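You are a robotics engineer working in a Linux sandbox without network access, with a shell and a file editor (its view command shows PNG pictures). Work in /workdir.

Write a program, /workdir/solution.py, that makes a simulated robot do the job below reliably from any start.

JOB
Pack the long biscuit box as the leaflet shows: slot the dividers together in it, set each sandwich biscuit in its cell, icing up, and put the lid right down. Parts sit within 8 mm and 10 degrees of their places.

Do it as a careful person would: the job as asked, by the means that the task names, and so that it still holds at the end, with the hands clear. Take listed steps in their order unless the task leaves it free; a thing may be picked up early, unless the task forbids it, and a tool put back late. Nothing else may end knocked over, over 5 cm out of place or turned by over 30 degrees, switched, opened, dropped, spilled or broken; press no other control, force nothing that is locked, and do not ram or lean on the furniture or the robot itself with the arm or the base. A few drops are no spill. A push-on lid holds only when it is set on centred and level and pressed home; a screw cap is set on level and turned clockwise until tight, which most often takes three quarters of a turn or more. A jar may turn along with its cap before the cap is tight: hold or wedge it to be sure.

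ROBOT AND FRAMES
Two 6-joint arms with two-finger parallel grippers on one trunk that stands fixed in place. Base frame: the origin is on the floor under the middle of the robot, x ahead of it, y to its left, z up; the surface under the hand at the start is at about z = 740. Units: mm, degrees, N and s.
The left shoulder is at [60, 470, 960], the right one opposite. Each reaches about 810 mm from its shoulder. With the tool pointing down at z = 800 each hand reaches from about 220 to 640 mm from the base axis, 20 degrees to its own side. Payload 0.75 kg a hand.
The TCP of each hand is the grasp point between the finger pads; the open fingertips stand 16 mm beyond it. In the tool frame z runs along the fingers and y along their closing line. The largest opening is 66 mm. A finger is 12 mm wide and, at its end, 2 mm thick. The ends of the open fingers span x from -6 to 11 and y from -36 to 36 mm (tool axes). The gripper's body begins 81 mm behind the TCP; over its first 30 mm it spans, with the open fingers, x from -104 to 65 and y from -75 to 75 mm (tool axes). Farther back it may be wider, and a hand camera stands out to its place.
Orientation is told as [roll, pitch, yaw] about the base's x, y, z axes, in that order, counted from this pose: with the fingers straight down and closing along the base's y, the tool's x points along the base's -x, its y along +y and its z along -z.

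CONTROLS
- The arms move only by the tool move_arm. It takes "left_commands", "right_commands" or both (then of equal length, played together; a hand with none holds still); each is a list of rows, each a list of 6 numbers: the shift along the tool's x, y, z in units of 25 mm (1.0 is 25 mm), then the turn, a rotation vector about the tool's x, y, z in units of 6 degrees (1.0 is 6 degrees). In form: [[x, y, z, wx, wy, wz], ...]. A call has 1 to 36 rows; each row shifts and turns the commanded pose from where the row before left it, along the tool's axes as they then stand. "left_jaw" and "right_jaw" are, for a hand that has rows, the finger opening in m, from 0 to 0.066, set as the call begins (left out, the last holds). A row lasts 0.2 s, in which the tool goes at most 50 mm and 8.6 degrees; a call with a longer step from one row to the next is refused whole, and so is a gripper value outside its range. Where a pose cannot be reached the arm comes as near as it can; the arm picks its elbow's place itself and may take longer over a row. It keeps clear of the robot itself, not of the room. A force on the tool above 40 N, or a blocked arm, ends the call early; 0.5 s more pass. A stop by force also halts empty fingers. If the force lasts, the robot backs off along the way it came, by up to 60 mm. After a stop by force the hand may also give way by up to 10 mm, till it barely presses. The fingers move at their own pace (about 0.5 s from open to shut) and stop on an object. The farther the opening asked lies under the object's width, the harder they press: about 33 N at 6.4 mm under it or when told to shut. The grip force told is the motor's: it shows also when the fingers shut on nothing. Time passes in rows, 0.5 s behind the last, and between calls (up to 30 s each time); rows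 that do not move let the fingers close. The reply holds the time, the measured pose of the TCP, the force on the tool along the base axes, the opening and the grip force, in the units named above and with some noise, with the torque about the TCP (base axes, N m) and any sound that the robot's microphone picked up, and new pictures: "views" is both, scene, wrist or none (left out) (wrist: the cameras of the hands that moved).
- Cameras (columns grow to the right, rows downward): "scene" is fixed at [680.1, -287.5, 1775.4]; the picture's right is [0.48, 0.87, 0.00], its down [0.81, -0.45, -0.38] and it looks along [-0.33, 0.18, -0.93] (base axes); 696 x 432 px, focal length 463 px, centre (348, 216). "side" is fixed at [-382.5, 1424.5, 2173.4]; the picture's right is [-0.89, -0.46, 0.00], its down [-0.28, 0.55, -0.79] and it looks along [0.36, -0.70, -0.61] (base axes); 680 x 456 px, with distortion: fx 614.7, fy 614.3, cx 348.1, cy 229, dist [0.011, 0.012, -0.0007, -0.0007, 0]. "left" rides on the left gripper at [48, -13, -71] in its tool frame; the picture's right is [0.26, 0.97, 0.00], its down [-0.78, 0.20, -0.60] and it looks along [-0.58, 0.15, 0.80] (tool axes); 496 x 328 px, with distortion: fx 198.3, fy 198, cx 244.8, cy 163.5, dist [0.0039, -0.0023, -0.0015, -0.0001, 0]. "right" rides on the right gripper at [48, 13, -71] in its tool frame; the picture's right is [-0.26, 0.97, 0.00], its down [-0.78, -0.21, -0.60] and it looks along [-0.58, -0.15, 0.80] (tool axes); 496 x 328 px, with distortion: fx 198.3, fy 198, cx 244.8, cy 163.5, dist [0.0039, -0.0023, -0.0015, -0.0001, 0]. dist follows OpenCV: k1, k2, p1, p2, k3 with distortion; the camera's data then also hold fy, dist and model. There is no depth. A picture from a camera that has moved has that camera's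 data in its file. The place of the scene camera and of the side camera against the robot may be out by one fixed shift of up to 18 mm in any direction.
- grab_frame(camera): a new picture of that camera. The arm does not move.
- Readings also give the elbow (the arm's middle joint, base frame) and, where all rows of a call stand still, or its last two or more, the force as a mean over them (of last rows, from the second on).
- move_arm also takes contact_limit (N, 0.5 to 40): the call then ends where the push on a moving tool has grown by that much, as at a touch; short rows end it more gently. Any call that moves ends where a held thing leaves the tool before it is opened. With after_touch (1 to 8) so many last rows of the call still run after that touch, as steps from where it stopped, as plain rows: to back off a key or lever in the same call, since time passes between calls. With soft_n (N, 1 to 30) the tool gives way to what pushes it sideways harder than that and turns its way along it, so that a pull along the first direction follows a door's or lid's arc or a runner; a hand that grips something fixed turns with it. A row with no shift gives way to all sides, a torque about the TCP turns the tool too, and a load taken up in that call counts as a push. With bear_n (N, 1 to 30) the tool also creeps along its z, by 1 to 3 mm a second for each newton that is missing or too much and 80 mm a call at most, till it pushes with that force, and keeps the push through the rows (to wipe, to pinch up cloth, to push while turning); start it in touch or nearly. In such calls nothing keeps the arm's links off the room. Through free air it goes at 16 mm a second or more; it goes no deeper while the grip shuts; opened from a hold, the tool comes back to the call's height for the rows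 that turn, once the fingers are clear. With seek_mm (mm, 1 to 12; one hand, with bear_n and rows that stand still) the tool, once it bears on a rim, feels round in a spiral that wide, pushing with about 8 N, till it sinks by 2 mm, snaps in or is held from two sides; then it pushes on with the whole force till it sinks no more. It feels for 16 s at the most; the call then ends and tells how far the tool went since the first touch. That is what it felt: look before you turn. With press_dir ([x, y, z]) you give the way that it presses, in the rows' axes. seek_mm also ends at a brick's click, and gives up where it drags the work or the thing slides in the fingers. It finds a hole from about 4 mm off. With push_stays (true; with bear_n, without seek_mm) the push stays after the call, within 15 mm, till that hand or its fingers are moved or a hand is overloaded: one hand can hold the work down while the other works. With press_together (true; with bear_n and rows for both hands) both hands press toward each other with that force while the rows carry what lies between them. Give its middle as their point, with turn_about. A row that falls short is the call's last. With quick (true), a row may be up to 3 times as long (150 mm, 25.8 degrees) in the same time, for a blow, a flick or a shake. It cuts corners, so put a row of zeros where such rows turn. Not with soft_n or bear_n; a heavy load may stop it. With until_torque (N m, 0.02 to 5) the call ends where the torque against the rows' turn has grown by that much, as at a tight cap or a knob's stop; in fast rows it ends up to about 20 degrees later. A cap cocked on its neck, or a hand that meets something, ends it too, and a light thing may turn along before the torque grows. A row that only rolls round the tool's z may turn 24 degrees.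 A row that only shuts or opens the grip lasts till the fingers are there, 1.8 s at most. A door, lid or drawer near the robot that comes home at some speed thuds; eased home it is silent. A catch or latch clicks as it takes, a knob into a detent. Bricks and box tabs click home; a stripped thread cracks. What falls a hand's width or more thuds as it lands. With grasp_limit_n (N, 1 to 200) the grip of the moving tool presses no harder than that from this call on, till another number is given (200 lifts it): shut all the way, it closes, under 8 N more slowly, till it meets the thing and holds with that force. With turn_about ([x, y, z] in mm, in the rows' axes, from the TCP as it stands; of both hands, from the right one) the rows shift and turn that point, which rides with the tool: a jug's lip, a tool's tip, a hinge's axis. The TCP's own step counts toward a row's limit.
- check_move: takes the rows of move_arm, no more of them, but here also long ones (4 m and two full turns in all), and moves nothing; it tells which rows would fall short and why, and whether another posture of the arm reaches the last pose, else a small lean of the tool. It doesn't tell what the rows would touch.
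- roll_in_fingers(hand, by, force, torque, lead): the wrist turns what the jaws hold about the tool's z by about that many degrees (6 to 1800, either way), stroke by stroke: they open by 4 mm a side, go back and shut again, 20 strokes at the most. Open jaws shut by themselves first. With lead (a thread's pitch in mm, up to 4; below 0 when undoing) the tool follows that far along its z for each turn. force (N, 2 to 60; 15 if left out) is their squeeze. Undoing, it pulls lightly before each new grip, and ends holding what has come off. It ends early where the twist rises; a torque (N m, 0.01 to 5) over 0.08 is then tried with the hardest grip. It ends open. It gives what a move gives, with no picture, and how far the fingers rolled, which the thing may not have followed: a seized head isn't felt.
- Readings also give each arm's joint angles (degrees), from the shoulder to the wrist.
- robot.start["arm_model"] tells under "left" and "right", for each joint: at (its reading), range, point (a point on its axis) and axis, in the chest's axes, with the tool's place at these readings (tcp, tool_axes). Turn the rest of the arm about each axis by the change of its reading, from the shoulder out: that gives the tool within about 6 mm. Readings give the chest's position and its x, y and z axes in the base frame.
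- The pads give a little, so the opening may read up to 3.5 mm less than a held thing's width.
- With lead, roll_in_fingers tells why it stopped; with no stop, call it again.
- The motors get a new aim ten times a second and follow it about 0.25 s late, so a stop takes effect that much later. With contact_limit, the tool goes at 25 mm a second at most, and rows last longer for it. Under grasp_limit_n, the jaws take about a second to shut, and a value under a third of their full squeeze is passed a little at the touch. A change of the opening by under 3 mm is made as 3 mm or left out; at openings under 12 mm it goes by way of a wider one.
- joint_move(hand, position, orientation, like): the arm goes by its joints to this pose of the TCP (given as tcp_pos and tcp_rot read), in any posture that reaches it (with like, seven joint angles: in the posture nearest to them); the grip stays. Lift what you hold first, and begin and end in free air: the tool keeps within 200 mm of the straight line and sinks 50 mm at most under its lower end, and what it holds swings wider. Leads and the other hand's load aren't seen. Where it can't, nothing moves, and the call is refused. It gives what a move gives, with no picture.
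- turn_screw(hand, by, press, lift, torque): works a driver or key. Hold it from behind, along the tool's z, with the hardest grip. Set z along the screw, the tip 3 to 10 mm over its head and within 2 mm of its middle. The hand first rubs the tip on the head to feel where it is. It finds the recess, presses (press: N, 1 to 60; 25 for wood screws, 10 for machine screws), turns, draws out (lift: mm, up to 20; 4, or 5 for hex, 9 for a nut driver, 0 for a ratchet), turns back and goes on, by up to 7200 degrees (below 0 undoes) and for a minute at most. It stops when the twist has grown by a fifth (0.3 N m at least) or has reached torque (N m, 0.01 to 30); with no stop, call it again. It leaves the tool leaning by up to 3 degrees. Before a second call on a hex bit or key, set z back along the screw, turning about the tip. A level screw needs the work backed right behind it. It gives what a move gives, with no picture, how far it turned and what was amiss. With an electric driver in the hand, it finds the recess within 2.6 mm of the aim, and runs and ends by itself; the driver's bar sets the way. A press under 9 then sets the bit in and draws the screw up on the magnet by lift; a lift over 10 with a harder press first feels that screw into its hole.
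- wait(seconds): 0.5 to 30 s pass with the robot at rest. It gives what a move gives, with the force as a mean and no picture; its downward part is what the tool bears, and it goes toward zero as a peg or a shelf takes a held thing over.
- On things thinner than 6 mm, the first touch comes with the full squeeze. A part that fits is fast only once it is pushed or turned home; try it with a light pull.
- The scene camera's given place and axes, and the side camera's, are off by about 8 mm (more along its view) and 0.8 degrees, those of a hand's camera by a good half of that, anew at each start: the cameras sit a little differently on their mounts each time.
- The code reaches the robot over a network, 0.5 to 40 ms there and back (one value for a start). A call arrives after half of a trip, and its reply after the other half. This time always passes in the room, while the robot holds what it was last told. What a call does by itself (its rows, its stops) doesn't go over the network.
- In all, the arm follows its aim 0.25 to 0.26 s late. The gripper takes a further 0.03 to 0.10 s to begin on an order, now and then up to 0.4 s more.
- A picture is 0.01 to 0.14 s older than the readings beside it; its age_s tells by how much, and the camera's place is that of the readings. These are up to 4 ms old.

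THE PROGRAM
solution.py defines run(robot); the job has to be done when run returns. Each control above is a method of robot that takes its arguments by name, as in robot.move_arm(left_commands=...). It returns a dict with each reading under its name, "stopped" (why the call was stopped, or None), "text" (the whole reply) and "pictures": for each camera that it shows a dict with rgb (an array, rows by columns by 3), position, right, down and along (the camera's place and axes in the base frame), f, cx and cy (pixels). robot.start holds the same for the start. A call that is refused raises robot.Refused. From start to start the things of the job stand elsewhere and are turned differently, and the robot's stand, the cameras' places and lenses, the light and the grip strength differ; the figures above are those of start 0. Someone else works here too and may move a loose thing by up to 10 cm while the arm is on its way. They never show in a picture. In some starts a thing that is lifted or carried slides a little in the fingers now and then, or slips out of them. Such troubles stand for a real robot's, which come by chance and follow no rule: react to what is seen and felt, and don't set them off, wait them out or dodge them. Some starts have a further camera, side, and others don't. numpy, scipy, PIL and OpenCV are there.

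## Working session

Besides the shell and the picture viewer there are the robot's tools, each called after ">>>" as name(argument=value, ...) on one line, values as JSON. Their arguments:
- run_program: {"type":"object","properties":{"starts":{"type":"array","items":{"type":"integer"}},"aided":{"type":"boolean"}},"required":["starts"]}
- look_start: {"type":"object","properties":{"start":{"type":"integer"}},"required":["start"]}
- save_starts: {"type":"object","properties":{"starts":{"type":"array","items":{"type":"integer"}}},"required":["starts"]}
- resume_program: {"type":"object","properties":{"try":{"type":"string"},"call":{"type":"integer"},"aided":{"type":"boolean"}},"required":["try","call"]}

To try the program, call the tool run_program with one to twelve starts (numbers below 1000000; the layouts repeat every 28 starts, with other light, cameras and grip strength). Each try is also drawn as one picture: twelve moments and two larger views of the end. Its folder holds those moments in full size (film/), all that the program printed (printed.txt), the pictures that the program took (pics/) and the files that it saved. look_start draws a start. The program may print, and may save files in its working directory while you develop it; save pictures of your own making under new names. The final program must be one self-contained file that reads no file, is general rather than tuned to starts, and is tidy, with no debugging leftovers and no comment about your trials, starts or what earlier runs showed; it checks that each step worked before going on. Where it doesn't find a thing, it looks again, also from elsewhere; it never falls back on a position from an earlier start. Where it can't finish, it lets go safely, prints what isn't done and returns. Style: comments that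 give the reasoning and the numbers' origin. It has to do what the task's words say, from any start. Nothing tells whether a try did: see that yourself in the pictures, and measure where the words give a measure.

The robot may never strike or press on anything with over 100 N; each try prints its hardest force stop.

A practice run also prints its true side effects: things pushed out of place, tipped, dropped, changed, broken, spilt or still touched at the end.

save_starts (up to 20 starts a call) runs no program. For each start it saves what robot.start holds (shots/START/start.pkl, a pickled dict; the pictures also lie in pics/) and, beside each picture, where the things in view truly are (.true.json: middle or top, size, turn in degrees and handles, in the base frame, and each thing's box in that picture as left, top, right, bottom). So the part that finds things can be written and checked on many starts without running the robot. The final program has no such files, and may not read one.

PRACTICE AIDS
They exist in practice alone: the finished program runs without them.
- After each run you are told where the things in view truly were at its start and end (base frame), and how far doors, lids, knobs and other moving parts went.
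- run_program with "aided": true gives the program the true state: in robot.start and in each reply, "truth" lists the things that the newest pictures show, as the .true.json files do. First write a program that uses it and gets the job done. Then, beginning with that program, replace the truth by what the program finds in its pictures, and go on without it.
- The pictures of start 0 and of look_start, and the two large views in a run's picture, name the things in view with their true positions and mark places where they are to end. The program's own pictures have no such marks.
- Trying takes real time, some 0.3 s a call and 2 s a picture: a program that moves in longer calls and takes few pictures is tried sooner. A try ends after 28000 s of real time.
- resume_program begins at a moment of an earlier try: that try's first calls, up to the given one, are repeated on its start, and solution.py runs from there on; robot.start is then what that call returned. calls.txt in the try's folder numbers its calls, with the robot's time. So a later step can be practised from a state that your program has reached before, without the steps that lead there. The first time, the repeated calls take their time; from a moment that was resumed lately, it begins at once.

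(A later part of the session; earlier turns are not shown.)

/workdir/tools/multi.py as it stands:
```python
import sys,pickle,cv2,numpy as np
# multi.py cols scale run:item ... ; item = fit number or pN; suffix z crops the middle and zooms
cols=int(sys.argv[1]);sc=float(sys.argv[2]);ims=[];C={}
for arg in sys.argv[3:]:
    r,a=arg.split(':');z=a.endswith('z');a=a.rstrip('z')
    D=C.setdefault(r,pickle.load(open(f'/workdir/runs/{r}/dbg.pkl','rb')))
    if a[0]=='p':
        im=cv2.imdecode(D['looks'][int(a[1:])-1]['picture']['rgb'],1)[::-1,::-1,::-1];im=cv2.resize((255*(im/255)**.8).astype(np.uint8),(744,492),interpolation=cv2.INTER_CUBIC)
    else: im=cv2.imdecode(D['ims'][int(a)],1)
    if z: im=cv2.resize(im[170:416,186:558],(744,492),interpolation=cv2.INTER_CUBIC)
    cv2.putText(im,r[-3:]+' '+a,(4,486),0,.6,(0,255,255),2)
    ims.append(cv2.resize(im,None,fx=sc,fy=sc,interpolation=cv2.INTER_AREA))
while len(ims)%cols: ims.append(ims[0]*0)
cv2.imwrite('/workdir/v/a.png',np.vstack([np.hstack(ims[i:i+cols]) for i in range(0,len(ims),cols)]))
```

>>> run_program(starts=[116,117,118,119,120,121,122,123,124,125,126,127])

```text
start 116: the program ran to its end; ended at 1005 s after 549 calls; force stops 0; side effects: none; picture: runs/042_start116/film.png
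truly, at the start (base frame, mm): long biscuit box middle [445.0, -66.0, 757.0], turned -95.0 degrees; long divider middle [424.0, -367.0, 759.0], turned -90.0 degrees; short divider middle [554.0, -293.0, 759.0], turned 0.0 degrees; short divider middle [554.0, -343.0, 759.0], turned 0.0 degrees; short divider middle [553.0, -393.0, 759.0], turned 0.0 degrees; short divider middle [553.0, -443.0, 759.0], turned 0.0 degrees; heart sandwich biscuit middle [457.0, 153.0, 754.0], turned -94.0 degrees; flower sandwich biscuit middle [400.0, 289.0, 754.0], turned -94.0 degrees; round sandwich biscuit middle [593.0, 210.0, 754.0], turned -94.0 degrees; heart sandwich biscuit middle [465.0, 285.0, 754.0], turned -94.0 degrees; flower sandwich biscuit middle [523.0, 149.0, 754.0], turned -94.0 degrees; flower sandwich biscuit middle [395.0, 223.0, 754.0], turned -94.0 degrees; heart sandwich biscuit middle [531.0, 280.0, 754.0], turned -94.0 degrees; round sandwich biscuit middle [589.0, 144.0, 754.0], turned -94.0 degrees; flower sandwich biscuit middle [461.0, 219.0, 754.0], turned -94.0 degrees; heart sandwich biscuit middle [391.0, 157.0, 754.0], turned -94.0 degrees
truly, at the end (base frame, mm): long biscuit box middle [457.0, -50.0, 757.0], turned -97.0 degrees; long divider middle [458.0, -49.0, 757.0], turned -97.0 degrees; short divider middle [454.0, -75.0, 757.0], turned -7.0 degrees; short divider middle [467.0, 28.0, 757.0], turned -11.0 degrees; short divider middle [447.0, -127.0, 757.0], turned -9.0 degrees; short divider middle [461.0, -24.0, 757.0], turned -9.0 degrees; heart sandwich biscuit middle [413.0, -151.0, 754.0], turned -95.0 degrees; flower sandwich biscuit middle [468.0, -154.0, 754.0], turned -97.0 degrees; round sandwich biscuit middle [484.0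, -56.0, 754.0], turned -98.0 degrees; heart sandwich biscuit middle [495.0, 49.0, 754.0], turned -96.0 degrees; flower sandwich biscuit middle [488.0, -1.0, 754.0], turned -98.0 degrees; flower sandwich biscuit middle [445.0, 55.0, 754.0], turned -97.0 degrees; heart sandwich biscuit middle [476.0, -103.0, 754.0], turned -97.0 degrees; round sandwich biscuit middle [433.0, -45.0, 754.0], turned -98.0 degrees; flower sandwich biscuit middle [422.0, -98.0, 754.0], turned -95.0 degrees; heart sandwich biscuit middle [435.0, 4.0, 754.0], turned -96.0 degrees
Trouble: the long divider has slipped out of the fingers.
Trouble: the long divider has been moved.
Trouble: the box isn't where it was.
The box is packed and its lid is down.

start 117: the program ran to its end; ended at 977 s after 528 calls; force stops 0; side effects: none; picture: runs/042_start117/film.png
truly, at the start (base frame, mm): long biscuit box middle [469.0, -163.0, 757.0], turned -92.0 degrees; long divider middle [420.0, -496.0, 759.0], turned 111.0 degrees; short divider middle [583.0, -382.0, 759.0], turned 4.0 degrees; short divider middle [586.0, -432.0, 759.0], turned 4.0 degrees; short divider middle [590.0, -482.0, 759.0], turned 4.0 degrees; short divider middle [593.0, -532.0, 759.0], turned 4.0 degrees; heart sandwich biscuit middle [514.0, 57.0, 754.0], turned -86.0 degrees; flower sandwich biscuit middle [438.0, 184.0, 754.0], turned -86.0 degrees; round sandwich biscuit middle [641.0, 133.0, 754.0], turned -86.0 degrees; heart sandwich biscuit middle [504.0, 189.0, 754.0], turned -86.0 degrees; flower sandwich biscuit middle [580.0, 62.0, 754.0], turned -86.0 degrees; flower sandwich biscuit middle [443.0, 118.0, 754.0], turned -86.0 degrees; heart sandwich biscuit middle [570.0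, 194.0, 754.0], turned -86.0 degrees; round sandwich biscuit middle [646.0, 67.0, 754.0], turned -86.0 degrees; flower sandwich biscuit middle [509.0, 123.0, 754.0], turned -86.0 degrees; heart sandwich biscuit middle [448.0, 52.0, 754.0], turned -86.0 degrees
truly, at the end (base frame, mm): long biscuit box middle [471.0, -171.0, 757.0], turned -91.0 degrees; long divider middle [472.0, -170.0, 757.0], turned -91.0 degrees; short divider middle [470.0, -248.0, 757.0], turned -2.0 degrees; short divider middle [472.0, -144.0, 757.0], turned -1.0 degrees; short divider middle [471.0, -196.0, 757.0], turned -2.0 degrees; short divider middle [473.0, -92.0, 757.0], turned -1.0 degrees; heart sandwich biscuit middle [440.0, -271.0, 754.0], turned -89.0 degrees; flower sandwich biscuit middle [499.0, -118.0, 754.0], turned -90.0 degrees; round sandwich biscuit middle [497.0, -171.0, 754.0], turned -90.0 degrees; heart sandwich biscuit middle [446.0, -116.0, 754.0], turned -90.0 degrees; flower sandwich biscuit middle [449.0, -68.0, 754.0], turned -91.0 degrees; flower sandwich biscuit middle [446.0, -220.0, 754.0], turned -91.0 degrees; heart sandwich biscuit middle [493.0, -225.0, 754.0], turned -90.0 degrees; round sandwich biscuit middle [444.0, -170.0, 754.0], turned -91.0 degrees; flower sandwich biscuit middle [496.0, -273.0, 754.0], turned -91.0 degrees; heart sandwich biscuit middle [500.0, -64.0, 754.0], turned -92.0 degrees
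Trouble: the flower isn't where it was.
The box is packed and its lid is down.

start 118: the program ran to its end; ended at 876 s after 484 calls; force stops 0; side effects: gb heart9 broken; picture: runs/042_start118/film.png
truly, at the start (base frame, mm): long biscuit box middle [365.0, -124.0, 757.0], turned -101.0 degrees; long divider middle [337.0, -433.0, 759.0], turned -91.0 degrees; short divider middle [468.0, -360.0, 759.0], turned -1.0 degrees; short divider middle [467.0, -410.0, 759.0], turned -1.0 degrees; short divider middle [467.0, -460.0, 759.0], turned -1.0 degrees; short divider middle [466.0, -510.0, 759.0], turned -1.0 degrees; heart sandwich biscuit middle [357.0, 142.0, 754.0], turned -104.0 degrees; flower sandwich biscuit middle [325.0, 286.0, 754.0], turned -104.0 degrees; round sandwich biscuit middle [501.0, 175.0, 754.0], turned -104.0 degrees; heart sandwich biscuit middle [389.0, 271.0, 754.0], turned -104.0 degrees; flower sandwich biscuit middle [421.0, 127.0, 754.0], turned -104.0 degrees; flower sandwich biscuit middle [309.0, 222.0, 754.0], turned -104.0 degrees; heart sandwich biscuit middle [453.0, 255.0, 754.0], turned -104.0 degrees; round sandwich biscuit middle [485.0, 111.0, 754.0], turned -104.0 degrees; flower sandwich biscuit middle [373.0, 206.0, 754.0], turned -104.0 degrees; heart sandwich biscuit middle [293.0, 158.0, 754.0], turned -104.0 degrees
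truly, at the end (base frame, mm): long biscuit box middle [372.0, -110.0, 757.0], turned -102.0 degrees; long divider middle [373.0, -110.0, 757.0], turned -102.0 degrees; short divider middle [357.0, -186.0, 757.0], turned -12.0 degrees; short divider middle [368.0, -135.0, 757.0], turned -12.0 degrees; short divider middle [379.0, -84.0, 757.0], turned -11.0 degrees; short divider middle [389.0, -33.0, 757.0], turned -13.0 degrees; heart sandwich biscuit middle [354.0, -52.0, 754.0], turned -101.0 degrees; flower sandwich biscuit middle [374.0, -216.0, 754.0], turned -102.0 degrees; round sandwich biscuit middle [400.0, -119.0, 754.0], turned -103.0 degrees; heart sandwich biscuit middle [386.0, -167.0, 754.0], turned -102.0 degrees; flower sandwich biscuit middle [409.0, -67.0, 754.0], turned -102.0 degrees; flower sandwich biscuit middle [335.0, -155.0, 754.0], turned -101.0 degrees; heart sandwich biscuit middle [417.0, -13.0, 754.0], turned -101.0 degrees; round sandwich biscuit middle [345.0, -106.0, 754.0], turned -102.0 degrees; flower sandwich biscuit middle [367.0, -6.0, 754.0], turned -103.0 degrees; heart sandwich biscuit middle [325.0, -204.0, 754.0], turned -101.0 degrees
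The box is packed and its lid is down.

start 119: the program ran to its end; ended at 861 s after 463 calls; force stops 0; side effects: none; picture: runs/042_start119/film.png
truly, at the start (base frame, mm): long biscuit box middle [379.0, -155.0, 757.0], turned -82.0 degrees; long divider middle [379.0, -524.0, 759.0], turned -65.0 degrees; short divider middle [466.0, -401.0, 759.0], turned 25.0 degrees; short divider middle [487.0, -447.0, 759.0], turned 25.0 degrees; short divider middle [507.0, -492.0, 759.0], turned 25.0 degrees; short divider middle [528.0, -538.0, 759.0], turned 25.0 degrees; heart sandwich biscuit middle [393.0, 67.0, 754.0], turned -96.0 degrees; flower sandwich biscuit middle [342.0, 206.0, 754.0], turned -96.0 degrees; round sandwich biscuit middle [532.0, 119.0, 754.0], turned -96.0 degrees; heart sandwich biscuit middle [408.0, 199.0, 754.0], turned -96.0 degrees; flower sandwich biscuit middle [459.0, 60.0, 754.0], turned -96.0 degrees; flower sandwich biscuit middle [335.0, 140.0, 754.0], turned -96.0 degrees; heart sandwich biscuit middle [473.0, 192.0, 754.0], turned -96.0 degrees; round sandwich biscuit middle [525.0, 53.0, 754.0], turned -96.0 degrees; flower sandwich biscuit middle [401.0, 133.0, 754.0], turned -96.0 degrees; heart sandwich biscuit middle [328.0, 75.0, 754.0], turned -96.0 degrees
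truly, at the end (base frame, mm): long biscuit box middle [382.0, -149.0, 757.0], turned -81.0 degrees; long divider middle [383.0, -148.0, 757.0], turned 99.0 degrees; short divider middle [394.0, -226.0, 757.0], turned 9.0 degrees; short divider middle [386.0, -174.0, 757.0], turned 9.0 degrees; short divider middle [371.0, -72.0, 757.0], turned 6.0 degrees; short divider middle [379.0, -123.0, 757.0], turned 9.0 degrees; heart sandwich biscuit middle [419.0, -194.0, 754.0], turned -81.0 degrees; flower sandwich biscuit middle [401.0, -98.0, 754.0], turned -82.0 degrees; round sandwich biscuit middle [410.0, -144.0, 754.0], turned -81.0 degrees; heart sandwich biscuit middle [372.0, -255.0, 754.0], turned -81.0 degrees; flower sandwich biscuit middle [365.0, -202.0, 754.0], turned -80.0 degrees; flower sandwich biscuit middle [423.0, -244.0, 754.0], turned -80.0 degrees; heart sandwich biscuit middle [349.0, -99.0, 754.0], turned -80.0 degrees; round sandwich biscuit middle [356.0, -153.0, 754.0], turned -83.0 degrees; flower sandwich biscuit middle [341.0, -51.0, 754.0], turned -82.0 degrees; heart sandwich biscuit middle [395.0, -40.0, 754.0], turned -82.0 degrees
The box is packed and its lid is down.

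start 120: the program ran to its end; ended at 858 s after 472 calls; force stops 0; side effects: none; picture: runs/042_start120/film.png
truly, at the start (base frame, mm): long biscuit box middle [372.0, -60.0, 757.0], turned -85.0 degrees; long divider middle [315.0, -402.0, 759.0], turned 93.0 degrees; short divider middle [495.0, -293.0, 759.0], turned 7.0 degrees; short divider middle [501.0, -342.0, 759.0], turned 7.0 degrees; short divider middle [506.0, -392.0, 759.0], turned 7.0 degrees; short divider middle [512.0, -442.0, 759.0], turned 7.0 degrees; heart sandwich biscuit middle [410.0, 176.0, 754.0], turned -76.0 degrees; flower sandwich biscuit middle [313.0, 287.0, 754.0], turned -76.0 degrees; round sandwich biscuit middle [522.0, 272.0, 754.0], turned -76.0 degrees; heart sandwich biscuit middle [377.0, 304.0, 754.0], turned -76.0 degrees; flower sandwich biscuit middle [474.0, 192.0, 754.0], turned -76.0 degrees; flower sandwich biscuit middle [330.0, 223.0, 754.0], turned -76.0 degrees; heart sandwich biscuit middle [441.0, 320.0, 754.0], turned -76.0 degrees; round sandwich biscuit middle [538.0, 208.0, 754.0], turned -76.0 degrees; flower sandwich biscuit middle [394.0, 240.0, 754.0], turned -76.0 degrees; heart sandwich biscuit middle [346.0, 159.0, 754.0], turned -76.0 degrees
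truly, at the end (base frame, mm): long biscuit box middle [372.0, -54.0, 757.0], turned -85.0 degrees; long divider middle [371.0, -54.0, 757.0], turned 95.0 degrees; short divider middle [378.0, -131.0, 757.0], turned 4.0 degrees; short divider middle [373.0, -80.0, 757.0], turned 5.0 degrees; short divider middle [364.0, 24.0, 757.0], turned 5.0 degrees; short divider middle [369.0, -28.0, 757.0], turned 8.0 degrees; heart sandwich biscuit middle [357.0, -160.0, 754.0], turned -85.0 degrees; flower sandwich biscuit middle [406.0, -155.0, 754.0], turned -84.0 degrees; round sandwich biscuit middle [347.0, -59.0, 754.0], turned -85.0 degrees; heart sandwich biscuit middle [387.0, 52.0, 754.0], turned -84.0 degrees; flower sandwich biscuit middle [351.0, -109.0, 754.0], turned -84.0 degrees; flower sandwich biscuit middle [336.0, 47.0, 754.0], turned -84.0 degrees; heart sandwich biscuit middle [338.0, -5.0, 754.0], turned -83.0 degrees; round sandwich biscuit middle [398.0, -52.0, 754.0], turned -84.0 degrees; flower sandwich biscuit middle [393.0, -1.0, 754.0], turned -84.0 degrees; heart sandwich biscuit middle [403.0, -107.0, 754.0], turned -81.0 degrees
Trouble: the heart isn't where it was.
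Trouble: the fingers have missed the heart.
Trouble: the heart isn't where it was.
The box is packed and its lid is down.

start 121: the program ran to its end; ended at 1018 s after 548 calls; force stops 0; side effects: none; picture: runs/042_start121/film.png
truly, at the start (base frame, mm): long biscuit box middle [473.0, -119.0, 757.0], turned -99.0 degrees; long divider middle [443.0, -420.0, 759.0], turned -104.0 degrees; short divider middle [598.0, -411.0, 759.0], turned -24.0 degrees; short divider middle [578.0, -457.0, 759.0], turned -24.0 degrees; short divider middle [558.0, -503.0, 759.0], turned -24.0 degrees; short divider middle [538.0, -549.0, 759.0], turned -24.0 degrees; heart sandwich biscuit middle [522.0, 114.0, 754.0], turned -82.0 degrees; flower sandwich biscuit middle [438.0, 235.0, 754.0], turned -82.0 degrees; round sandwich biscuit middle [644.0, 197.0, 754.0], turned -82.0 degrees; heart sandwich biscuit middle [504.0, 244.0, 754.0], turned -82.0 degrees; flower sandwich biscuit middle [587.0, 122.0, 754.0], turned -82.0 degrees; flower sandwich biscuit middle [447.0, 170.0, 754.0], turned -82.0 degrees; heart sandwich biscuit middle [569.0, 253.0, 754.0], turned -82.0 degrees; round sandwich biscuit middle [652.0, 131.0, 754.0], turned -82.0 degrees; flower sandwich biscuit middle [513.0, 179.0, 754.0], turned -82.0 degrees; heart sandwich biscuit middle [456.0, 105.0, 754.0], turned -82.0 degrees
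truly, at the end (base frame, mm): long biscuit box middle [469.0, -129.0, 757.0], turned -97.0 degrees; long divider middle [470.0, -128.0, 757.0], turned -97.0 degrees; short divider middle [460.0, -205.0, 757.0], turned -7.0 degrees; short divider middle [467.0, -154.0, 757.0], turned -7.0 degrees; short divider middle [473.0, -102.0, 757.0], turned -7.0 degrees; short divider middle [479.0, -50.0, 757.0], turned -8.0 degrees; heart sandwich biscuit middle [451.0, -73.0, 754.0], turned -96.0 degrees; flower sandwich biscuit middle [482.0, -231.0, 754.0], turned -96.0 degrees; round sandwich biscuit middle [495.0, -130.0, 754.0], turned -96.0 degrees; heart sandwich biscuit middle [431.0, -226.0, 754.0], turned -97.0 degrees; flower sandwich biscuit middle [507.0, -82.0, 754.0], turned -97.0 degrees; flower sandwich biscuit middle [436.0, -176.0, 754.0], turned -98.0 degrees; heart sandwich biscuit middle [489.0, -182.0, 754.0], turned -97.0 degrees; round sandwich biscuit middle [445.0, -121.0, 754.0], turned -97.0 degrees; flower sandwich biscuit middle [459.0, -23.0, 754.0], turned -97.0 degrees; heart sandwich biscuit middle [511.0, -23.0, 754.0], turned -98.0 degrees
Trouble: the heart isn't where it was.
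The box is packed and its lid is down.

start 122: the program ran to its end; ended at 942 s after 516 calls; force stops 0; side effects: none; picture: runs/042_start122/film.png
truly, at the start (base frame, mm): long biscuit box middle [375.0, -110.0, 757.0], turned -105.0 degrees; long divider middle [368.0, -447.0, 759.0], turned -84.0 degrees; short divider middle [489.0, -359.0, 759.0], turned 6.0 degrees; short divider middle [494.0, -409.0, 759.0], turned 6.0 degrees; short divider middle [499.0, -458.0, 759.0], turned 6.0 degrees; short divider middle [505.0, -508.0, 759.0], turned 6.0 degrees; heart sandwich biscuit middle [377.0, 119.0, 754.0], turned -89.0 degrees; flower sandwich biscuit middle [309.0, 250.0, 754.0], turned -89.0 degrees; round sandwich biscuit middle [508.0, 188.0, 754.0], turned -89.0 degrees; heart sandwich biscuit middle [375.0, 251.0, 754.0], turned -89.0 degrees; flower sandwich biscuit middle [443.0, 120.0, 754.0], turned -89.0 degrees; flower sandwich biscuit middle [310.0, 184.0, 754.0], turned -89.0 degrees; heart sandwich biscuit middle [441.0, 253.0, 754.0], turned -89.0 degrees; round sandwich biscuit middle [509.0, 122.0, 754.0], turned -89.0 degrees; flower sandwich biscuit middle [376.0, 185.0, 754.0], turned -89.0 degrees; heart sandwich biscuit middle [311.0, 118.0, 754.0], turned -89.0 degrees
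truly, at the end (base frame, mm): long biscuit box middle [380.0, -97.0, 757.0], turned -106.0 degrees; long divider middle [380.0, -97.0, 757.0], turned 74.0 degrees; short divider middle [359.0, -172.0, 757.0], turned -16.0 degrees; short divider middle [387.0, -72.0, 757.0], turned -15.0 degrees; short divider middle [373.0, -122.0, 757.0], turned -16.0 degrees; short divider middle [402.0, -22.0, 757.0], turned -13.0 degrees; heart sandwich biscuit middle [369.0, -40.0, 754.0], turned -106.0 degrees; flower sandwich biscuit middle [376.0, -203.0, 754.0], turned -106.0 degrees; round sandwich biscuit middle [355.0, -90.0, 754.0], turned -106.0 degrees; heart sandwich biscuit middle [325.0, -188.0, 754.0], turned -105.0 degrees; flower sandwich biscuit middle [420.0, -54.0, 754.0], turned -106.0 degrees; flower sandwich biscuit middle [342.0, -139.0, 754.0], turned -106.0 degrees; heart sandwich biscuit middle [389.0, -155.0, 754.0], turned -106.0 degrees; round sandwich biscuit middle [407.0, -107.0, 754.0], turned -105.0 degrees; flower sandwich biscuit middle [382.0, 9.0, 754.0], turned -105.0 degrees; heart sandwich biscuit middle [435.0, -4.0, 754.0], turned -108.0 degrees
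Trouble: the heart isn't where it was.
The box is packed and its lid is down.

start 123: the program ran to its end; ended at 1053 s after 568 calls; force stops 0; side effects: none; picture: runs/042_start123/film.png
truly, at the start (base frame, mm): long biscuit box middle [492.0, -148.0, 757.0], turned -87.0 degrees; long divider middle [432.0, -457.0, 759.0], turned -102.0 degrees; short divider middle [575.0, -410.0, 759.0], turned -12.0 degrees; short divider middle [565.0, -459.0, 759.0], turned -12.0 degrees; short divider middle [554.0, -508.0, 759.0], turned -12.0 degrees; short divider middle [544.0, -557.0, 759.0], turned -12.0 degrees; heart sandwich biscuit middle [488.0, 84.0, 754.0], turned -101.0 degrees; flower sandwich biscuit middle [449.0, 226.0, 754.0], turned -101.0 degrees; round sandwich biscuit middle [630.0, 122.0, 754.0], turned -101.0 degrees; heart sandwich biscuit middle [514.0, 213.0, 754.0], turned -101.0 degrees; flower sandwich biscuit middle [552.0, 70.0, 754.0], turned -101.0 degrees; flower sandwich biscuit middle [436.0, 161.0, 754.0], turned -101.0 degrees; heart sandwich biscuit middle [578.0, 200.0, 754.0], turned -101.0 degrees; round sandwich biscuit middle [617.0, 57.0, 754.0], turned -101.0 degrees; flower sandwich biscuit middle [501.0, 148.0, 754.0], turned -101.0 degrees; heart sandwich biscuit middle [423.0, 97.0, 754.0], turned -101.0 degrees
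truly, at the end (base frame, mm): long biscuit box middle [487.0, -155.0, 757.0], turned -86.0 degrees; long divider middle [486.0, -155.0, 757.0], turned -86.0 degrees; short divider middle [492.0, -232.0, 757.0], turned 2.0 degrees; short divider middle [488.0, -180.0, 757.0], turned 4.0 degrees; short divider middle [485.0, -128.0, 757.0], turned 4.0 degrees; short divider middle [481.0, -77.0, 757.0], turned 2.0 degrees; heart sandwich biscuit middle [463.0, -259.0, 754.0], turned -85.0 degrees; flower sandwich biscuit middle [509.0, -100.0, 754.0], turned -86.0 degrees; round sandwich biscuit middle [512.0, -154.0, 754.0], turned -86.0 degrees; heart sandwich biscuit middle [459.0, -101.0, 754.0], turned -85.0 degrees; flower sandwich biscuit middle [458.0, -55.0, 754.0], turned -86.0 degrees; flower sandwich biscuit middle [463.0, -207.0, 754.0], turned -85.0 degrees; heart sandwich biscuit middle [515.0, -204.0, 754.0], turned -86.0 degrees; round sandwich biscuit middle [459.0, -156.0, 754.0], turned -86.0 degrees; flower sandwich biscuit middle [518.0, -255.0, 754.0], turned -86.0 degrees; heart sandwich biscuit middle [509.0, -44.0, 754.0], turned -89.0 degrees
Trouble: the heart isn't where it was.
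The box is packed and its lid is down.

start 124: the program ran to its end; ended at 841 s after 454 calls; force stops 0; side effects: none; picture: runs/042_start124/film.png
truly, at the start (base frame, mm): long biscuit box middle [381.0, -140.0, 757.0], turned -85.0 degrees; long divider middle [355.0, -490.0, 759.0], turned -75.0 degrees; short divider middle [462.0, -385.0, 759.0], turned 15.0 degrees; short divider middle [474.0, -433.0, 759.0], turned 15.0 degrees; short divider middle [487.0, -481.0, 759.0], turned 15.0 degrees; short divider middle [500.0, -530.0, 759.0], turned 15.0 degrees; heart sandwich biscuit middle [388.0, 78.0, 754.0], turned -96.0 degrees; flower sandwich biscuit middle [337.0, 216.0, 754.0], turned -96.0 degrees; round sandwich biscuit middle [526.0, 129.0, 754.0], turned -96.0 degrees; heart sandwich biscuit middle [402.0, 209.0, 754.0], turned -96.0 degrees; flower sandwich biscuit middle [453.0, 71.0, 754.0], turned -96.0 degrees; flower sandwich biscuit middle [329.0, 151.0, 754.0], turned -96.0 degrees; heart sandwich biscuit middle [468.0, 202.0, 754.0], turned -96.0 degrees; round sandwich biscuit middle [519.0, 63.0, 754.0], turned -96.0 degrees; flower sandwich biscuit middle [395.0, 143.0, 754.0], turned -96.0 degrees; heart sandwich biscuit middle [322.0, 85.0, 754.0], turned -96.0 degrees
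truly, at the end (base frame, mm): long biscuit box middle [387.0, -134.0, 757.0], turned -86.0 degrees; long divider middle [388.0, -133.0, 757.0], turned 94.0 degrees; short divider middle [386.0, -107.0, 757.0], turned 4.0 degrees; short divider middle [393.0, -211.0, 757.0], turned 8.0 degrees; short divider middle [390.0, -159.0, 757.0], turned 4.0 degrees; short divider middle [382.0, -55.0, 757.0], turned 4.0 degrees; heart sandwich biscuit middle [418.0, -182.0, 754.0], turned -87.0 degrees; flower sandwich biscuit middle [420.0, -234.0, 754.0], turned -85.0 degrees; round sandwich biscuit middle [412.0, -131.0, 754.0], turned -86.0 degrees; heart sandwich biscuit middle [402.0, 209.0, 754.0], turned -96.0 degrees; flower sandwich biscuit middle [410.0, -81.0, 754.0], turned -85.0 degrees; flower sandwich biscuit middle [354.0, -34.0, 754.0], turned -86.0 degrees; heart sandwich biscuit middle [354.0, -85.0, 754.0], turned -83.0 degrees; round sandwich biscuit middle [361.0, -136.0, 754.0], turned -85.0 degrees; flower sandwich biscuit middle [395.0, 143.0, 754.0], turned -96.0 degrees; heart sandwich biscuit middle [405.0, -28.0, 754.0], turned -87.0 degrees
Trouble: the flower isn't where it was.
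Trouble: the left arm has stopped short: it is held back.
Trouble: the fingers don't get down to the flower.
Trouble: the fingers don't get down to the flower.
Trouble: the fingers don't get down to the flower.
Trouble: the fingers don't get down to the flower.
Trouble: the fingers don't get down to the flower.
Trouble: the fingers don't get down to the flower.
Not done. Still to be packed: flower, heart, lid.

start 125: the program ran to its end; ended at 939 s after 510 calls; force stops 0; side effects: none; picture: runs/042_start125/film.png
truly, at the start (base frame, mm): long biscuit box middle [371.0, -177.0, 757.0], turned -80.0 degrees; long divider middle [368.0, -480.0, 759.0], turned -98.0 degrees; short divider middle [507.0, -423.0, 759.0], turned -8.0 degrees; short divider middle [500.0, -473.0, 759.0], turned -8.0 degrees; short divider middle [493.0, -522.0, 759.0], turned -8.0 degrees; short divider middle [487.0, -572.0, 759.0], turned -8.0 degrees; heart sandwich biscuit middle [415.0, 62.0, 754.0], turned -78.0 degrees; flower sandwich biscuit middle [323.0, 177.0, 754.0], turned -78.0 degrees; round sandwich biscuit middle [530.0, 155.0, 754.0], turned -78.0 degrees; heart sandwich biscuit middle [387.0, 191.0, 754.0], turned -78.0 degrees; flower sandwich biscuit middle [480.0, 76.0, 754.0], turned -78.0 degrees; flower sandwich biscuit middle [337.0, 113.0, 754.0], turned -78.0 degrees; heart sandwich biscuit middle [452.0, 205.0, 754.0], turned -78.0 degrees; round sandwich biscuit middle [544.0, 90.0, 754.0], turned -78.0 degrees; flower sandwich biscuit middle [401.0, 127.0, 754.0], turned -78.0 degrees; heart sandwich biscuit middle [351.0, 48.0, 754.0], turned -78.0 degrees
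truly, at the end (base frame, mm): long biscuit box middle [379.0, -170.0, 757.0], turned -80.0 degrees; long divider middle [379.0, -170.0, 757.0], turned -80.0 degrees; short divider middle [393.0, -247.0, 757.0], turned 10.0 degrees; short divider middle [383.0, -196.0, 757.0], turned 10.0 degrees; short divider middle [374.0, -145.0, 757.0], turned 10.0 degrees; short divider middle [365.0, -93.0, 757.0], turned 10.0 degrees; heart sandwich biscuit middle [388.0, -61.0, 754.0], turned -82.0 degrees; flower sandwich biscuit middle [424.0, -266.0, 754.0], turned -79.0 degrees; round sandwich biscuit middle [404.0, -166.0, 754.0], turned -80.0 degrees; heart sandwich biscuit middle [344.0, -124.0, 754.0], turned -80.0 degrees; flower sandwich biscuit middle [361.0, -226.0, 754.0], turned -80.0 degrees; flower sandwich biscuit middle [398.0, -113.0, 754.0], turned -80.0 degrees; heart sandwich biscuit middle [416.0, -215.0, 754.0], turned -79.0 degrees; round sandwich biscuit middle [353.0, -175.0, 754.0], turned -79.0 degrees; flower sandwich biscuit middle [334.0, -73.0, 754.0], turned -80.0 degrees; heart sandwich biscuit middle [371.0, -277.0, 754.0], turned -81.0 degrees
The box is packed and its lid is down.

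start 126: the program ran to its end; ended at 691 s after 388 calls; force stops 0; side effects: none; picture: runs/042_start126/film.png
truly, at the start (base frame, mm): long biscuit box middle [374.0, 8.0, 757.0], turned -84.0 degrees; long divider middle [343.0, -357.0, 759.0], turned -83.0 degrees; short divider middle [463.0, -267.0, 759.0], turned 7.0 degrees; short divider middle [469.0, -317.0, 759.0], turned 7.0 degrees; short divider middle [475.0, -367.0, 759.0], turned 7.0 degrees; short divider middle [481.0, -416.0, 759.0], turned 7.0 degrees; heart sandwich biscuit middle [375.0, 214.0, 754.0], turned -93.0 degrees; flower sandwich biscuit middle [315.0, 349.0, 754.0], turned -93.0 degrees; round sandwich biscuit middle [510.0, 273.0, 754.0], turned -93.0 degrees; heart sandwich biscuit middle [381.0, 345.0, 754.0], turned -93.0 degrees; flower sandwich biscuit middle [440.0, 210.0, 754.0], turned -93.0 degrees; flower sandwich biscuit middle [312.0, 283.0, 754.0], turned -93.0 degrees; heart sandwich biscuit middle [447.0, 342.0, 754.0], turned -93.0 degrees; round sandwich biscuit middle [506.0, 207.0, 754.0], turned -93.0 degrees; flower sandwich biscuit middle [378.0, 279.0, 754.0], turned -93.0 degrees; heart sandwich biscuit middle [309.0, 217.0, 754.0], turned -93.0 degrees
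truly, at the end (base frame, mm): long biscuit box middle [375.0, 8.0, 757.0], turned -83.0 degrees; long divider middle [375.0, 7.0, 757.0], turned -83.0 degrees; short divider middle [366.0, 85.0, 757.0], turned 7.0 degrees; short divider middle [372.0, 33.0, 757.0], turned 6.0 degrees; short divider middle [378.0, -18.0, 757.0], turned 7.0 degrees; short divider middle [384.0, -71.0, 757.0], turned 7.0 degrees; heart sandwich biscuit middle [374.0, 214.0, 754.0], turned -93.0 degrees; flower sandwich biscuit middle [394.0, 62.0, 754.0], turned -84.0 degrees; round sandwich biscuit middle [401.0, 10.0, 754.0], turned -83.0 degrees; heart sandwich biscuit middle [388.0, 114.0, 754.0], turned -85.0 degrees; flower sandwich biscuit middle [440.0, 210.0, 754.0], turned -93.0 degrees; flower sandwich biscuit middle [331.0, 306.0, 754.0], turned -93.0 degrees; heart sandwich biscuit middle [404.0, -45.0, 754.0], turned -74.0 degrees; round sandwich biscuit middle [506.0, 207.0, 754.0], turned -93.0 degrees; flower sandwich biscuit middle [414.0, -95.0, 765.0], turned -83.0 degrees; heart sandwich biscuit middle [309.0, 217.0, 754.0], turned -93.0 degrees
Trouble: the flower doesn't show in its place.
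Trouble: no flower is to be seen.
Trouble: no flower is to be seen.
Trouble: no flower is to be seen.
Trouble: no flower is to be seen.
Trouble: no flower is to be seen.
Not done. Still to be packed: flower, flower, heart, round biscuit, flower, heart, lid.

start 127: the program ran to its end; ended at 922 s after 489 calls; force stops 0; side effects: none; picture: runs/042_start127/film.png
truly, at the start (base frame, mm): long biscuit box middle [360.0, -172.0, 757.0], turned -83.0 degrees; long divider middle [347.0, -476.0, 759.0], turned -87.0 degrees; short divider middle [472.0, -394.0, 759.0], turned 3.0 degrees; short divider middle [475.0, -444.0, 759.0], turned 3.0 degrees; short divider middle [478.0, -494.0, 759.0], turned 3.0 degrees; short divider middle [481.0, -544.0, 759.0], turned 3.0 degrees; heart sandwich biscuit middle [366.0, 69.0, 754.0], turned -95.0 degrees; flower sandwich biscuit middle [311.0, 206.0, 754.0], turned -95.0 degrees; round sandwich biscuit middle [503.0, 124.0, 754.0], turned -95.0 degrees; heart sandwich biscuit middle [377.0, 201.0, 754.0], turned -95.0 degrees; flower sandwich biscuit middle [431.0, 64.0, 754.0], turned -95.0 degrees; flower sandwich biscuit middle [305.0, 140.0, 754.0], turned -95.0 degrees; heart sandwich biscuit middle [442.0, 195.0, 754.0], turned -95.0 degrees; round sandwich biscuit middle [497.0, 58.0, 754.0], turned -95.0 degrees; flower sandwich biscuit middle [371.0, 135.0, 754.0], turned -95.0 degrees; heart sandwich biscuit middle [300.0, 75.0, 754.0], turned -95.0 degrees
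truly, at the end (base frame, mm): long biscuit box middle [371.0, -158.0, 757.0], turned -80.0 degrees; long divider middle [370.0, -157.0, 757.0], turned 100.0 degrees; short divider middle [383.0, -234.0, 757.0], turned 28.0 degrees; short divider middle [374.0, -183.0, 757.0], turned 11.0 degrees; short divider middle [366.0, -132.0, 757.0], turned 9.0 degrees; short divider middle [358.0, -81.0, 757.0], turned 7.0 degrees; heart sandwich biscuit middle [405.0, -197.0, 754.0], turned -83.0 degrees; flower sandwich biscuit middle [413.0, -250.0, 775.0], turned -80.0 degrees; round sandwich biscuit middle [398.0, -154.0, 754.0], turned -80.0 degrees; heart sandwich biscuit middle [377.0, 201.0, 754.0], turned -95.0 degrees; flower sandwich biscuit middle [388.0, -103.0, 754.0], turned -80.0 degrees; flower sandwich biscuit middle [416.0, -238.0, 754.0], turned -95.0 degrees; heart sandwich biscuit middle [442.0, 195.0, 754.0], turned -95.0 degrees; round sandwich biscuit middle [497.0, 58.0, 754.0], turned -95.0 degrees; flower sandwich biscuit middle [371.0, 135.0, 754.0], turned -95.0 degrees; heart sandwich biscuit middle [379.0, -50.0, 754.0], turned -81.0 degrees
Trouble: the flower doesn't show in its place.
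Trouble: the flower isn't where it was.
Trouble: no flower is to be seen.
Trouble: the flower doesn't show in its place.
Trouble: the fingers have missed the flower.
Trouble: the flower has slipped out of the fingers.
Not done. Still to be packed: flower, flower, heart, round biscuit, flower, heart, lid.
```

```bash
cd /workdir; L=runs/042_start124/log.txt; n=$(grep -n "held back" $L | head -1 | cut -d: -f1); sed -n "$((n-22)),$((n+22))p" $L | cut -c1-200
```

```text
   fit 242 measure short divider m7 s0.16 pic 77 [-1.04  0.86 -0.52 -0.16 -0.04  1.39]
   fit 243 measure short divider m27 s0.73 pic 77 [-0.51  0.88 -0.44 -0.28  1.27 10.98]
   fit 244 measure short divider m15 s0.41 pic 77 [-1.81 -2.38  0.27  0.52 -0.45 -5.55]
   MEASURED short divider [-0.7 0.8 -0.6] yaw -0.15 tilt -0.23 0.16
      mv l by [170.64 103.48 -47.88] err [-0.9  -0.78  0.84] str 545 sag [-0.19 -0.5  -0.39 -0.22 -1.07  0.09]
look 78 left t=649.2 open 66.0 sq 0.0 [524.3 58.9 791.3] yaw -50.94 tilt -0.34 -20.87
   fit 245 locate round biscuit m71 s0.99 pic 78 
      -> round biscuit [526.1 57.7 744.0] yaw -5.09 tilt 0.00 0.00 off [ 1.36 -0.69  0.2  -5.17 -1.56 -0.91]
      mv l by [  4.3   -4.43 -16.2 ] err [0.98 2.28 0.29] str 548 sag [-0.25 -0.43 -0.5  -0.21 -1.01  0.04]
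      mv l by [-0.98 -2.28 -0.29] err [1.82 1.52 1.86] str 548 sag [-0.31 -0.31 -0.66 -0.24 -0.83  0.09]
      mv l by [-1.82 -1.52 -1.86] err [-0.32  0.74 -0.89] str 548 sag [-0.32 -0.29 -0.77 -0.21 -0.75  0.03]
      mv l by [  0.32  -0.74 -15.11] err [-0.62  1.38 -0.88] str 548 sag [-0.32 -0.29 -0.77 -0.21 -0.75  0.03]
      mv l by [ 0.62 -1.38  0.88] err [0.57 0.42 0.83] str 548 sag [-0.34 -0.25 -0.8  -0.23 -0.72  0.08]
shut left 33.5 1.6 (2.5,) [528.3 56.1 756.6] yaw -49.91 tilt 0.03 -21.00
      mv l by [ 0.    0.   45.23] err [-1.35  0.25 -0.69] str 550 sag [-0.34 -0.25 -0.8  -0.23 -0.72  0.08]
      mv l by [-266.17 -139.24    0.68] err [ 0.29  1.08 -0.35] str 512 sag [-0.36 -0.26 -0.78 -0.2  -0.83  0.15]
look 79 left t=669.9 open 33.5 sq 1.6 [261.0 -82.6 802.7] yaw -74.52 tilt -0.31 -20.83
   fit 246 <genexpr> round biscuit m55 s0.96 pic 79 [-0.03 -0.19 -0.56  0.21 -1.04  0.46]
   fit 247 <genexpr> round biscuit m55 s0.96 pic 79 [ 0.02 -0.21 -0.65  0.32 -0.99  0.41]
      mv l by [  0.04  -0.46 -49.32] err [ 0.14 -0.91  7.51] str 514 sag [-0.36 -0.26 -0.78 -0.2  -0.83  0.15]
      mv l by [ 0.    0.   27.65] err [ 0.17 -2.32  8.41] str 516 sag [-0.36 -0.26 -0.78 -0.2  -0.83  0.15]
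      mv l by [ 38.85 504.71 144.49] err [ 2.2  -2.84 14.98] str 316 sag [-0.32  0.   -0.23 -0.06 -1.1  -0.01]
TROUBLE the left arm has stopped short: it is held back
      mv r by [ -57.26  358.46 -156.46] err [ 2.04 -0.62 -0.5 ] str 442 sag [-0.11 -1.24 -0.49  0.14  0.14 -0.31]
look 80 right t=683.8 open 65.9 sq 0.0 [264.2 -79.8 783.7] yaw 14.85 tilt 0.13 -0.09
   fit 248 locate round biscuit m69 s0.96 pic 80 
      -> round biscuit [264.2 -76.2 740.0] yaw -29.72 tilt 0.00 0.00 off [-0.85 -0.19  0.03 -0.08 -1.42  2.55]
      mv r by [  2.05   4.9  -14.22] err [0.3  1.14 0.35] str 446 sag [-0.14 -1.26 -0.43  0.19  0.12 -0.46]
      mv r by [-0.3  -1.14 -0.35] err [-0.73 -0.68 -0.67] str 446 sag [-0.12 -1.27 -0.47  0.11  0.13 -0.34]
      mv r by [  0.73   0.68 -15.33] err [-0.07 -0.71 -0.48] str 445 sag [-0.12 -1.27 -0.47  0.11  0.13 -0.34]
shut right 33.9 1.6 (2.5,) [266.8 -76.1 751.2] yaw 15.58 tilt -0.23 -0.17
      mv r by [ 0.    0.   49.84] err [ 0.14 -0.42 -0.87] str 449 sag [-0.12 -1.27 -0.47  0.11  0.13 -0.34]
      mv r by [106.9  -62.58   0.7 ] err [-0.09 -0.41  0.03] str 460 sag [-0.09 -1.3  -0.41  0.06  0.03 -0.39]
look 81 right t=699.1 open 33.8 sq 1.6 [374.7 -138.8 801.7] yaw 49.56 tilt 0.12 0.03
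   fit 249 <genexpr> round biscuit m45 s0.92 pic 81 [ 1.06  0.05 -0.75  0.   -0.92  0.1 ]
   fit 250 <genexpr> round biscuit m47 s0.96 pic 81 [ 1.65  0.02 -1.55  0.31  0.38  0.07]
   fit 251 locate box m284 s0.90 pic 81 
      -> box [400.5 -136.3 740.4] yaw 4.38 tilt 0.00 0.00 off [-0.85 -0.17 -0.01 -0.23 -1.88  2.55]
   IN BOX round biscuit [-26.7 -1.8 48.9] yaw 0.15 tilt 0.83 -0.81
      mv r by [  0.76   2.01 -10.92] err [ 0.12 -0.45 -0.4 ] str 466 sag [-0.05 -1.29 -0.45  0.    0.07 -0.28]
      mv r by [ -0.12   0.45 -27.16] err [ 0.46 -1.36 -0.76] str 464 sag [-0.05 -1.29 -0.45  0.    0.07 -0.28]
look 82 right t=704.3 open 33.8 sq 1.4 [376.6 -137.7 761.8] yaw 49.63 tilt -0.11 1.10
BOTTOM
   fit 252 <genexpr> round biscuit m54 s0.90 pic 82 [-0.25 -0.14  0.17  0.04  1.45 -0.33]
   fit 253 <genexpr> round biscuit m55 s0.92 pic 82 [-0.07 -0.13 -0.04  0.06  1.88 -0.36]
```

```bash
cd /workdir; L=runs/042_start126/log.txt; n=$(grep -n "TROUBLE" $L | head -1 | cut -d: -f1); m=$(grep -n "BOTTOM" $L | tail -1 | cut -d: -f1); sed -n "$((m-22)),$((m+16))p" $L | cut -c1-200
```

```text
   fit 209 measure short divider m44 s0.77 pic 60 [ -0.5   -0.74  -0.04  -0.27  -0.72 -11.62]
   MEASURED short divider [-2.1 -1.1 -0.7] yaw -0.18 tilt -0.18 0.35
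      mv l by [  8.74 304.68 -49.94] err [-1.87 -0.9  -1.15] str 333 sag [ 0.04 -1.23 -0.36  0.31  0.02 -0.21]
look 61 left t=441.0 open 65.8 sq 0.1 [374.6 280.4 787.3] yaw -92.24 tilt 0.14 -27.31
   fit 210 locate flower m57 s0.79 pic 61 
      -> flower [375.3 284.9 744.1] yaw -3.17 tilt 0.00 0.00 off [-0.35  0.17  0.11  2.93  0.92 -2.89]
      mv l by [  0.97  -0.31 -11.39] err [ 0.23 -0.62 -0.31] str 332 sag [ 0.1  -1.26 -0.29  0.16  0.02 -0.03]
      mv l by [ -0.23   0.62 -15.69] err [-0.68 -0.98  0.54] str 332 sag [ 0.1  -1.26 -0.29  0.16  0.02 -0.03]
shut left 31.3 3.1 (2.5,) [374.6 280.9 757.5] yaw -93.11 tilt -0.01 -28.14
      mv l by [ 0.    0.   44.72] err [-0.65  1.22 -0.27] str 333 sag [ 0.1  -1.26 -0.29  0.16  0.02 -0.03]
      mv l by [  39.36 -370.3    -0.31] err [ 2.18  2.84 -1.57] str 570 sag [-0.   -1.34 -0.19  0.17 -0.17 -0.15]
look 62 left t=455.0 open 31.2 sq 3.5 [414.4 -86.3 802.8] yaw -82.88 tilt -0.48 -27.76
   fit 211 <genexpr> flower m44 s0.80 pic 62 [ 1.01 -0.24  0.43 -0.19 -0.56  0.12]
   fit 212 <genexpr> flower m48 s0.81 pic 62 [-0.32 -0.33  2.44 -0.12 -1.61  0.67]
   fit 213 locate box m125 s0.94 pic 62 
      -> box [372.9 12.5 739.9] yaw 7.05 tilt 0.00 0.00 off [-0.35 -0.02  0.05  2.25  1.5  -3.12]
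   IN BOX flower [27.2 -98.8 47.9] yaw 0.15 tilt -0.25 0.79
      mv l by [-0.92 -3.88 -9.91] err [1.98 1.91 1.33] str 573 sag [-0.08 -1.3  -0.18  0.17 -0.27 -0.15]
      mv l by [-1.98 -1.91 -1.33] err [ 2.33  3.05 -2.75] str 573 sag [-0.15 -1.3  -0.3   0.08 -0.2  -0.17]
      mv l by [-2.33 -3.05  2.75] err [-0.57 -0.53  0.14] str 573 sag [-0.15 -1.35 -0.2   0.12 -0.29 -0.14]
      mv l by [  0.57   0.53 -21.81] err [ 0.67 -1.28  2.89] str 572 sag [-0.15 -1.35 -0.2   0.12 -0.29 -0.14]
look 63 left t=464.1 open 31.3 sq 3.6 [412.9 -91.3 773.5] yaw -82.71 tilt -0.10 -27.77
BOTTOM
   fit 214 <genexpr> flower m9 s0.20 pic 63 [-0.08 -0.74 -5.08  0.09 -9.27  0.1 ]
   fit 215 <genexpr> flower m53 s0.87 pic 63 [ -5.22   0.38   1.44  -0.38 -25.88  -0.68]
      mv l by [ 0.    0.   15.91] err [ 0.8  -0.66  3.66] str 572 sag [-0.15 -1.35 -0.2   0.12 -0.29 -0.14]
look 64 left t=469.2 open 66.0 sq 0.0 [415.4 -92.6 794.1] yaw -82.26 tilt 0.35 -28.18
   fit 216 locate box m137 s0.78 pic 64 
   fit 217 locate box m135 s0.77 pic 64 
   fit 218 locate box m135 s0.77 pic 64 
      -> box [374.1 7.7 739.9] yaw 7.14 tilt 0.00 0.00 off [-0.35 -0.01  0.06  2.25  1.51 -3.12]
   fit 219 measure flower m24 s0.35 pic 64 [ 0.36  0.89 -0.01 -0.32 -0.21  1.31]
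   fit 220 measure flower m19 s0.26 pic 64 [ 0.16 -0.24  0.69 -0.18 -0.18 -0.47]
   MEASURED flower None
      mv l by [-43.44  25.37  39.33] err [-0.59  0.22  2.  ] str 563 sag [-0.14 -1.32 -0.12  0.17 -0.45 -0.14]
look 65 left t=473.2 open 66.0 sq 0.1 [372.4 -67.7 836.5] yaw -30.21 tilt 0.13 -20.32
   fit 221 locate box m214 s0.74 pic 65 
   fit 222 locate box m215 s0.74 pic 65 
   fit 223 locate box m214 s0.74 pic 65 
```

```bash
cd /workdir; L=runs/042_start124/log.txt; n=$(grep -n "get down" $L | head -1 | cut -d: -f1); sed -n "$((n-12)),$((n+10))p" $L | cut -c1-200; grep -n "66[0-9]\.\|67[0-9]\." runs/042_start124/calls.txt | cut -c1-200 | head -20; python3 tools/multi.py 3 0.6 042_start126:212 042_start126:213 042_start126:215 042_start126:219 042_start124:246 042_start126:223
```

```text
      mv l by [ 100.81 -277.36 -167.21] err [-1.36  1.6   6.38] str 426 sag [-0.36  0.   -0.19  0.11 -1.1  -0.2 ]
look 84 left t=717.9 open 65.7 sq 0.1 [401.7 141.0 795.8] yaw -36.44 tilt -0.21 -13.54
   fit 265 locate flower m67 s0.93 pic 84 
      -> flower [402.2 139.5 744.0] yaw -4.98 tilt 0.00 0.00 off [ 1.35 -0.74  0.17 -5.39 -1.54 -0.96]
      mv l by [  3.09  -3.25 -21.95] err [-0.5   0.35  7.39] str 427 sag [-0.37  0.   -0.24  0.16 -1.1  -0.31]
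      mv l by [ 0.5  -0.35 -7.39] err [-0.91  1.31  5.24] str 427 sag [-0.37  0.   -0.32  0.17 -1.1  -0.16]
      mv l by [ 0.91 -1.31 -5.24] err [-2.02  1.24  5.23] str 427 sag [-0.37  0.   -0.39  0.28 -1.1  -0.26]
      mv l by [ 2.02 -1.24 -5.23] err [-0.92  0.81  5.44] str 427 sag [-0.36  0.   -0.45  0.28 -1.1  -0.2 ]
      mv l by [ 0.92 -0.81 -5.44] err [-0.8   0.37  5.77] str 427 sag [-0.36  0.   -0.49  0.32 -1.1  -0.3 ]
      mv l by [ 0.8  -0.37 -5.77] err [-1.32  0.78  5.61] str 427 sag [-0.34  0.   -0.52  0.35 -1.1  -0.26]
      mv l by [ 1.32 -0.78 -5.61] err [-0.38 -0.11  5.88] str 427 sag [-0.33  0.   -0.53  0.37 -1.1  -0.27]
      mv l by [  0.38   0.11 -21.88] err [-1.31  1.28  6.61] str 426 sag [-0.33  0.   -0.53  0.37 -1.1  -0.27]
TROUBLE the fingers don't get down to the flower
      mv l by [ 0.    0.   24.71] err [-0.05 -1.21  6.91] str 426 sag [-0.33  0.   -0.53  0.37 -1.1  -0.27]
      mv l by [ 1.36 -0.07 -6.23] err [ 0.38 -0.8   7.39] str 428 sag [-0.32  0.   -0.58  0.37 -1.1  -0.29]
look 85 left t=738.0 open 66.0 sq 0.0 [404.8 137.1 796.6] yaw -35.08 tilt -0.07 -14.59
   fit 266 locate flower m67 s0.93 pic 85 
      -> flower [401.7 139.9 744.1] yaw -4.64 tilt 0.00 0.00 off [ 1.35 -0.72  0.19 -5.41 -1.48 -0.96]
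      mv l by [ -0.61   1.02 -23.05] err [-0.11  1.19  7.29] str 426 sag [-0.32  0.   -0.68  0.28 -1.1  -0.22]
      mv l by [ 0.11 -1.19 -7.29] err [-0.37  1.04  6.49] str 426 sag [-0.32  0.   -0.74  0.26 -1.1  -0.23]
      mv l by [ 0.37 -1.04 -6.49] err [ 0.62 -0.88  7.04] str 426 sag [-0.32  0.   -0.82  0.27 -1.1  -0.22]
      mv l by [-0.62  0.88 -7.04] err [ 1.71 -1.9   8.26] str 426 sag [-0.31  0.   -0.81  0.27 -1.1  -0.2 ]
      mv l by [-1.71  1.9  -8.26] err [ 1.38 -1.71  7.94] str 426 sag [-0.3   0.   -0.79  0.29 -1.1  -0.18]
359:359 662.1 s move_arm
360:360 663.6 s wait
361:361 665.8 s move_arm
362:362 669.1 s move_arm
363:363 669.9 s move_arm
364:364 672.9 s move_arm
365:365 673.7 s move_arm
366:366 674.8 s move_arm
367:367 676.5 s move_arm
```

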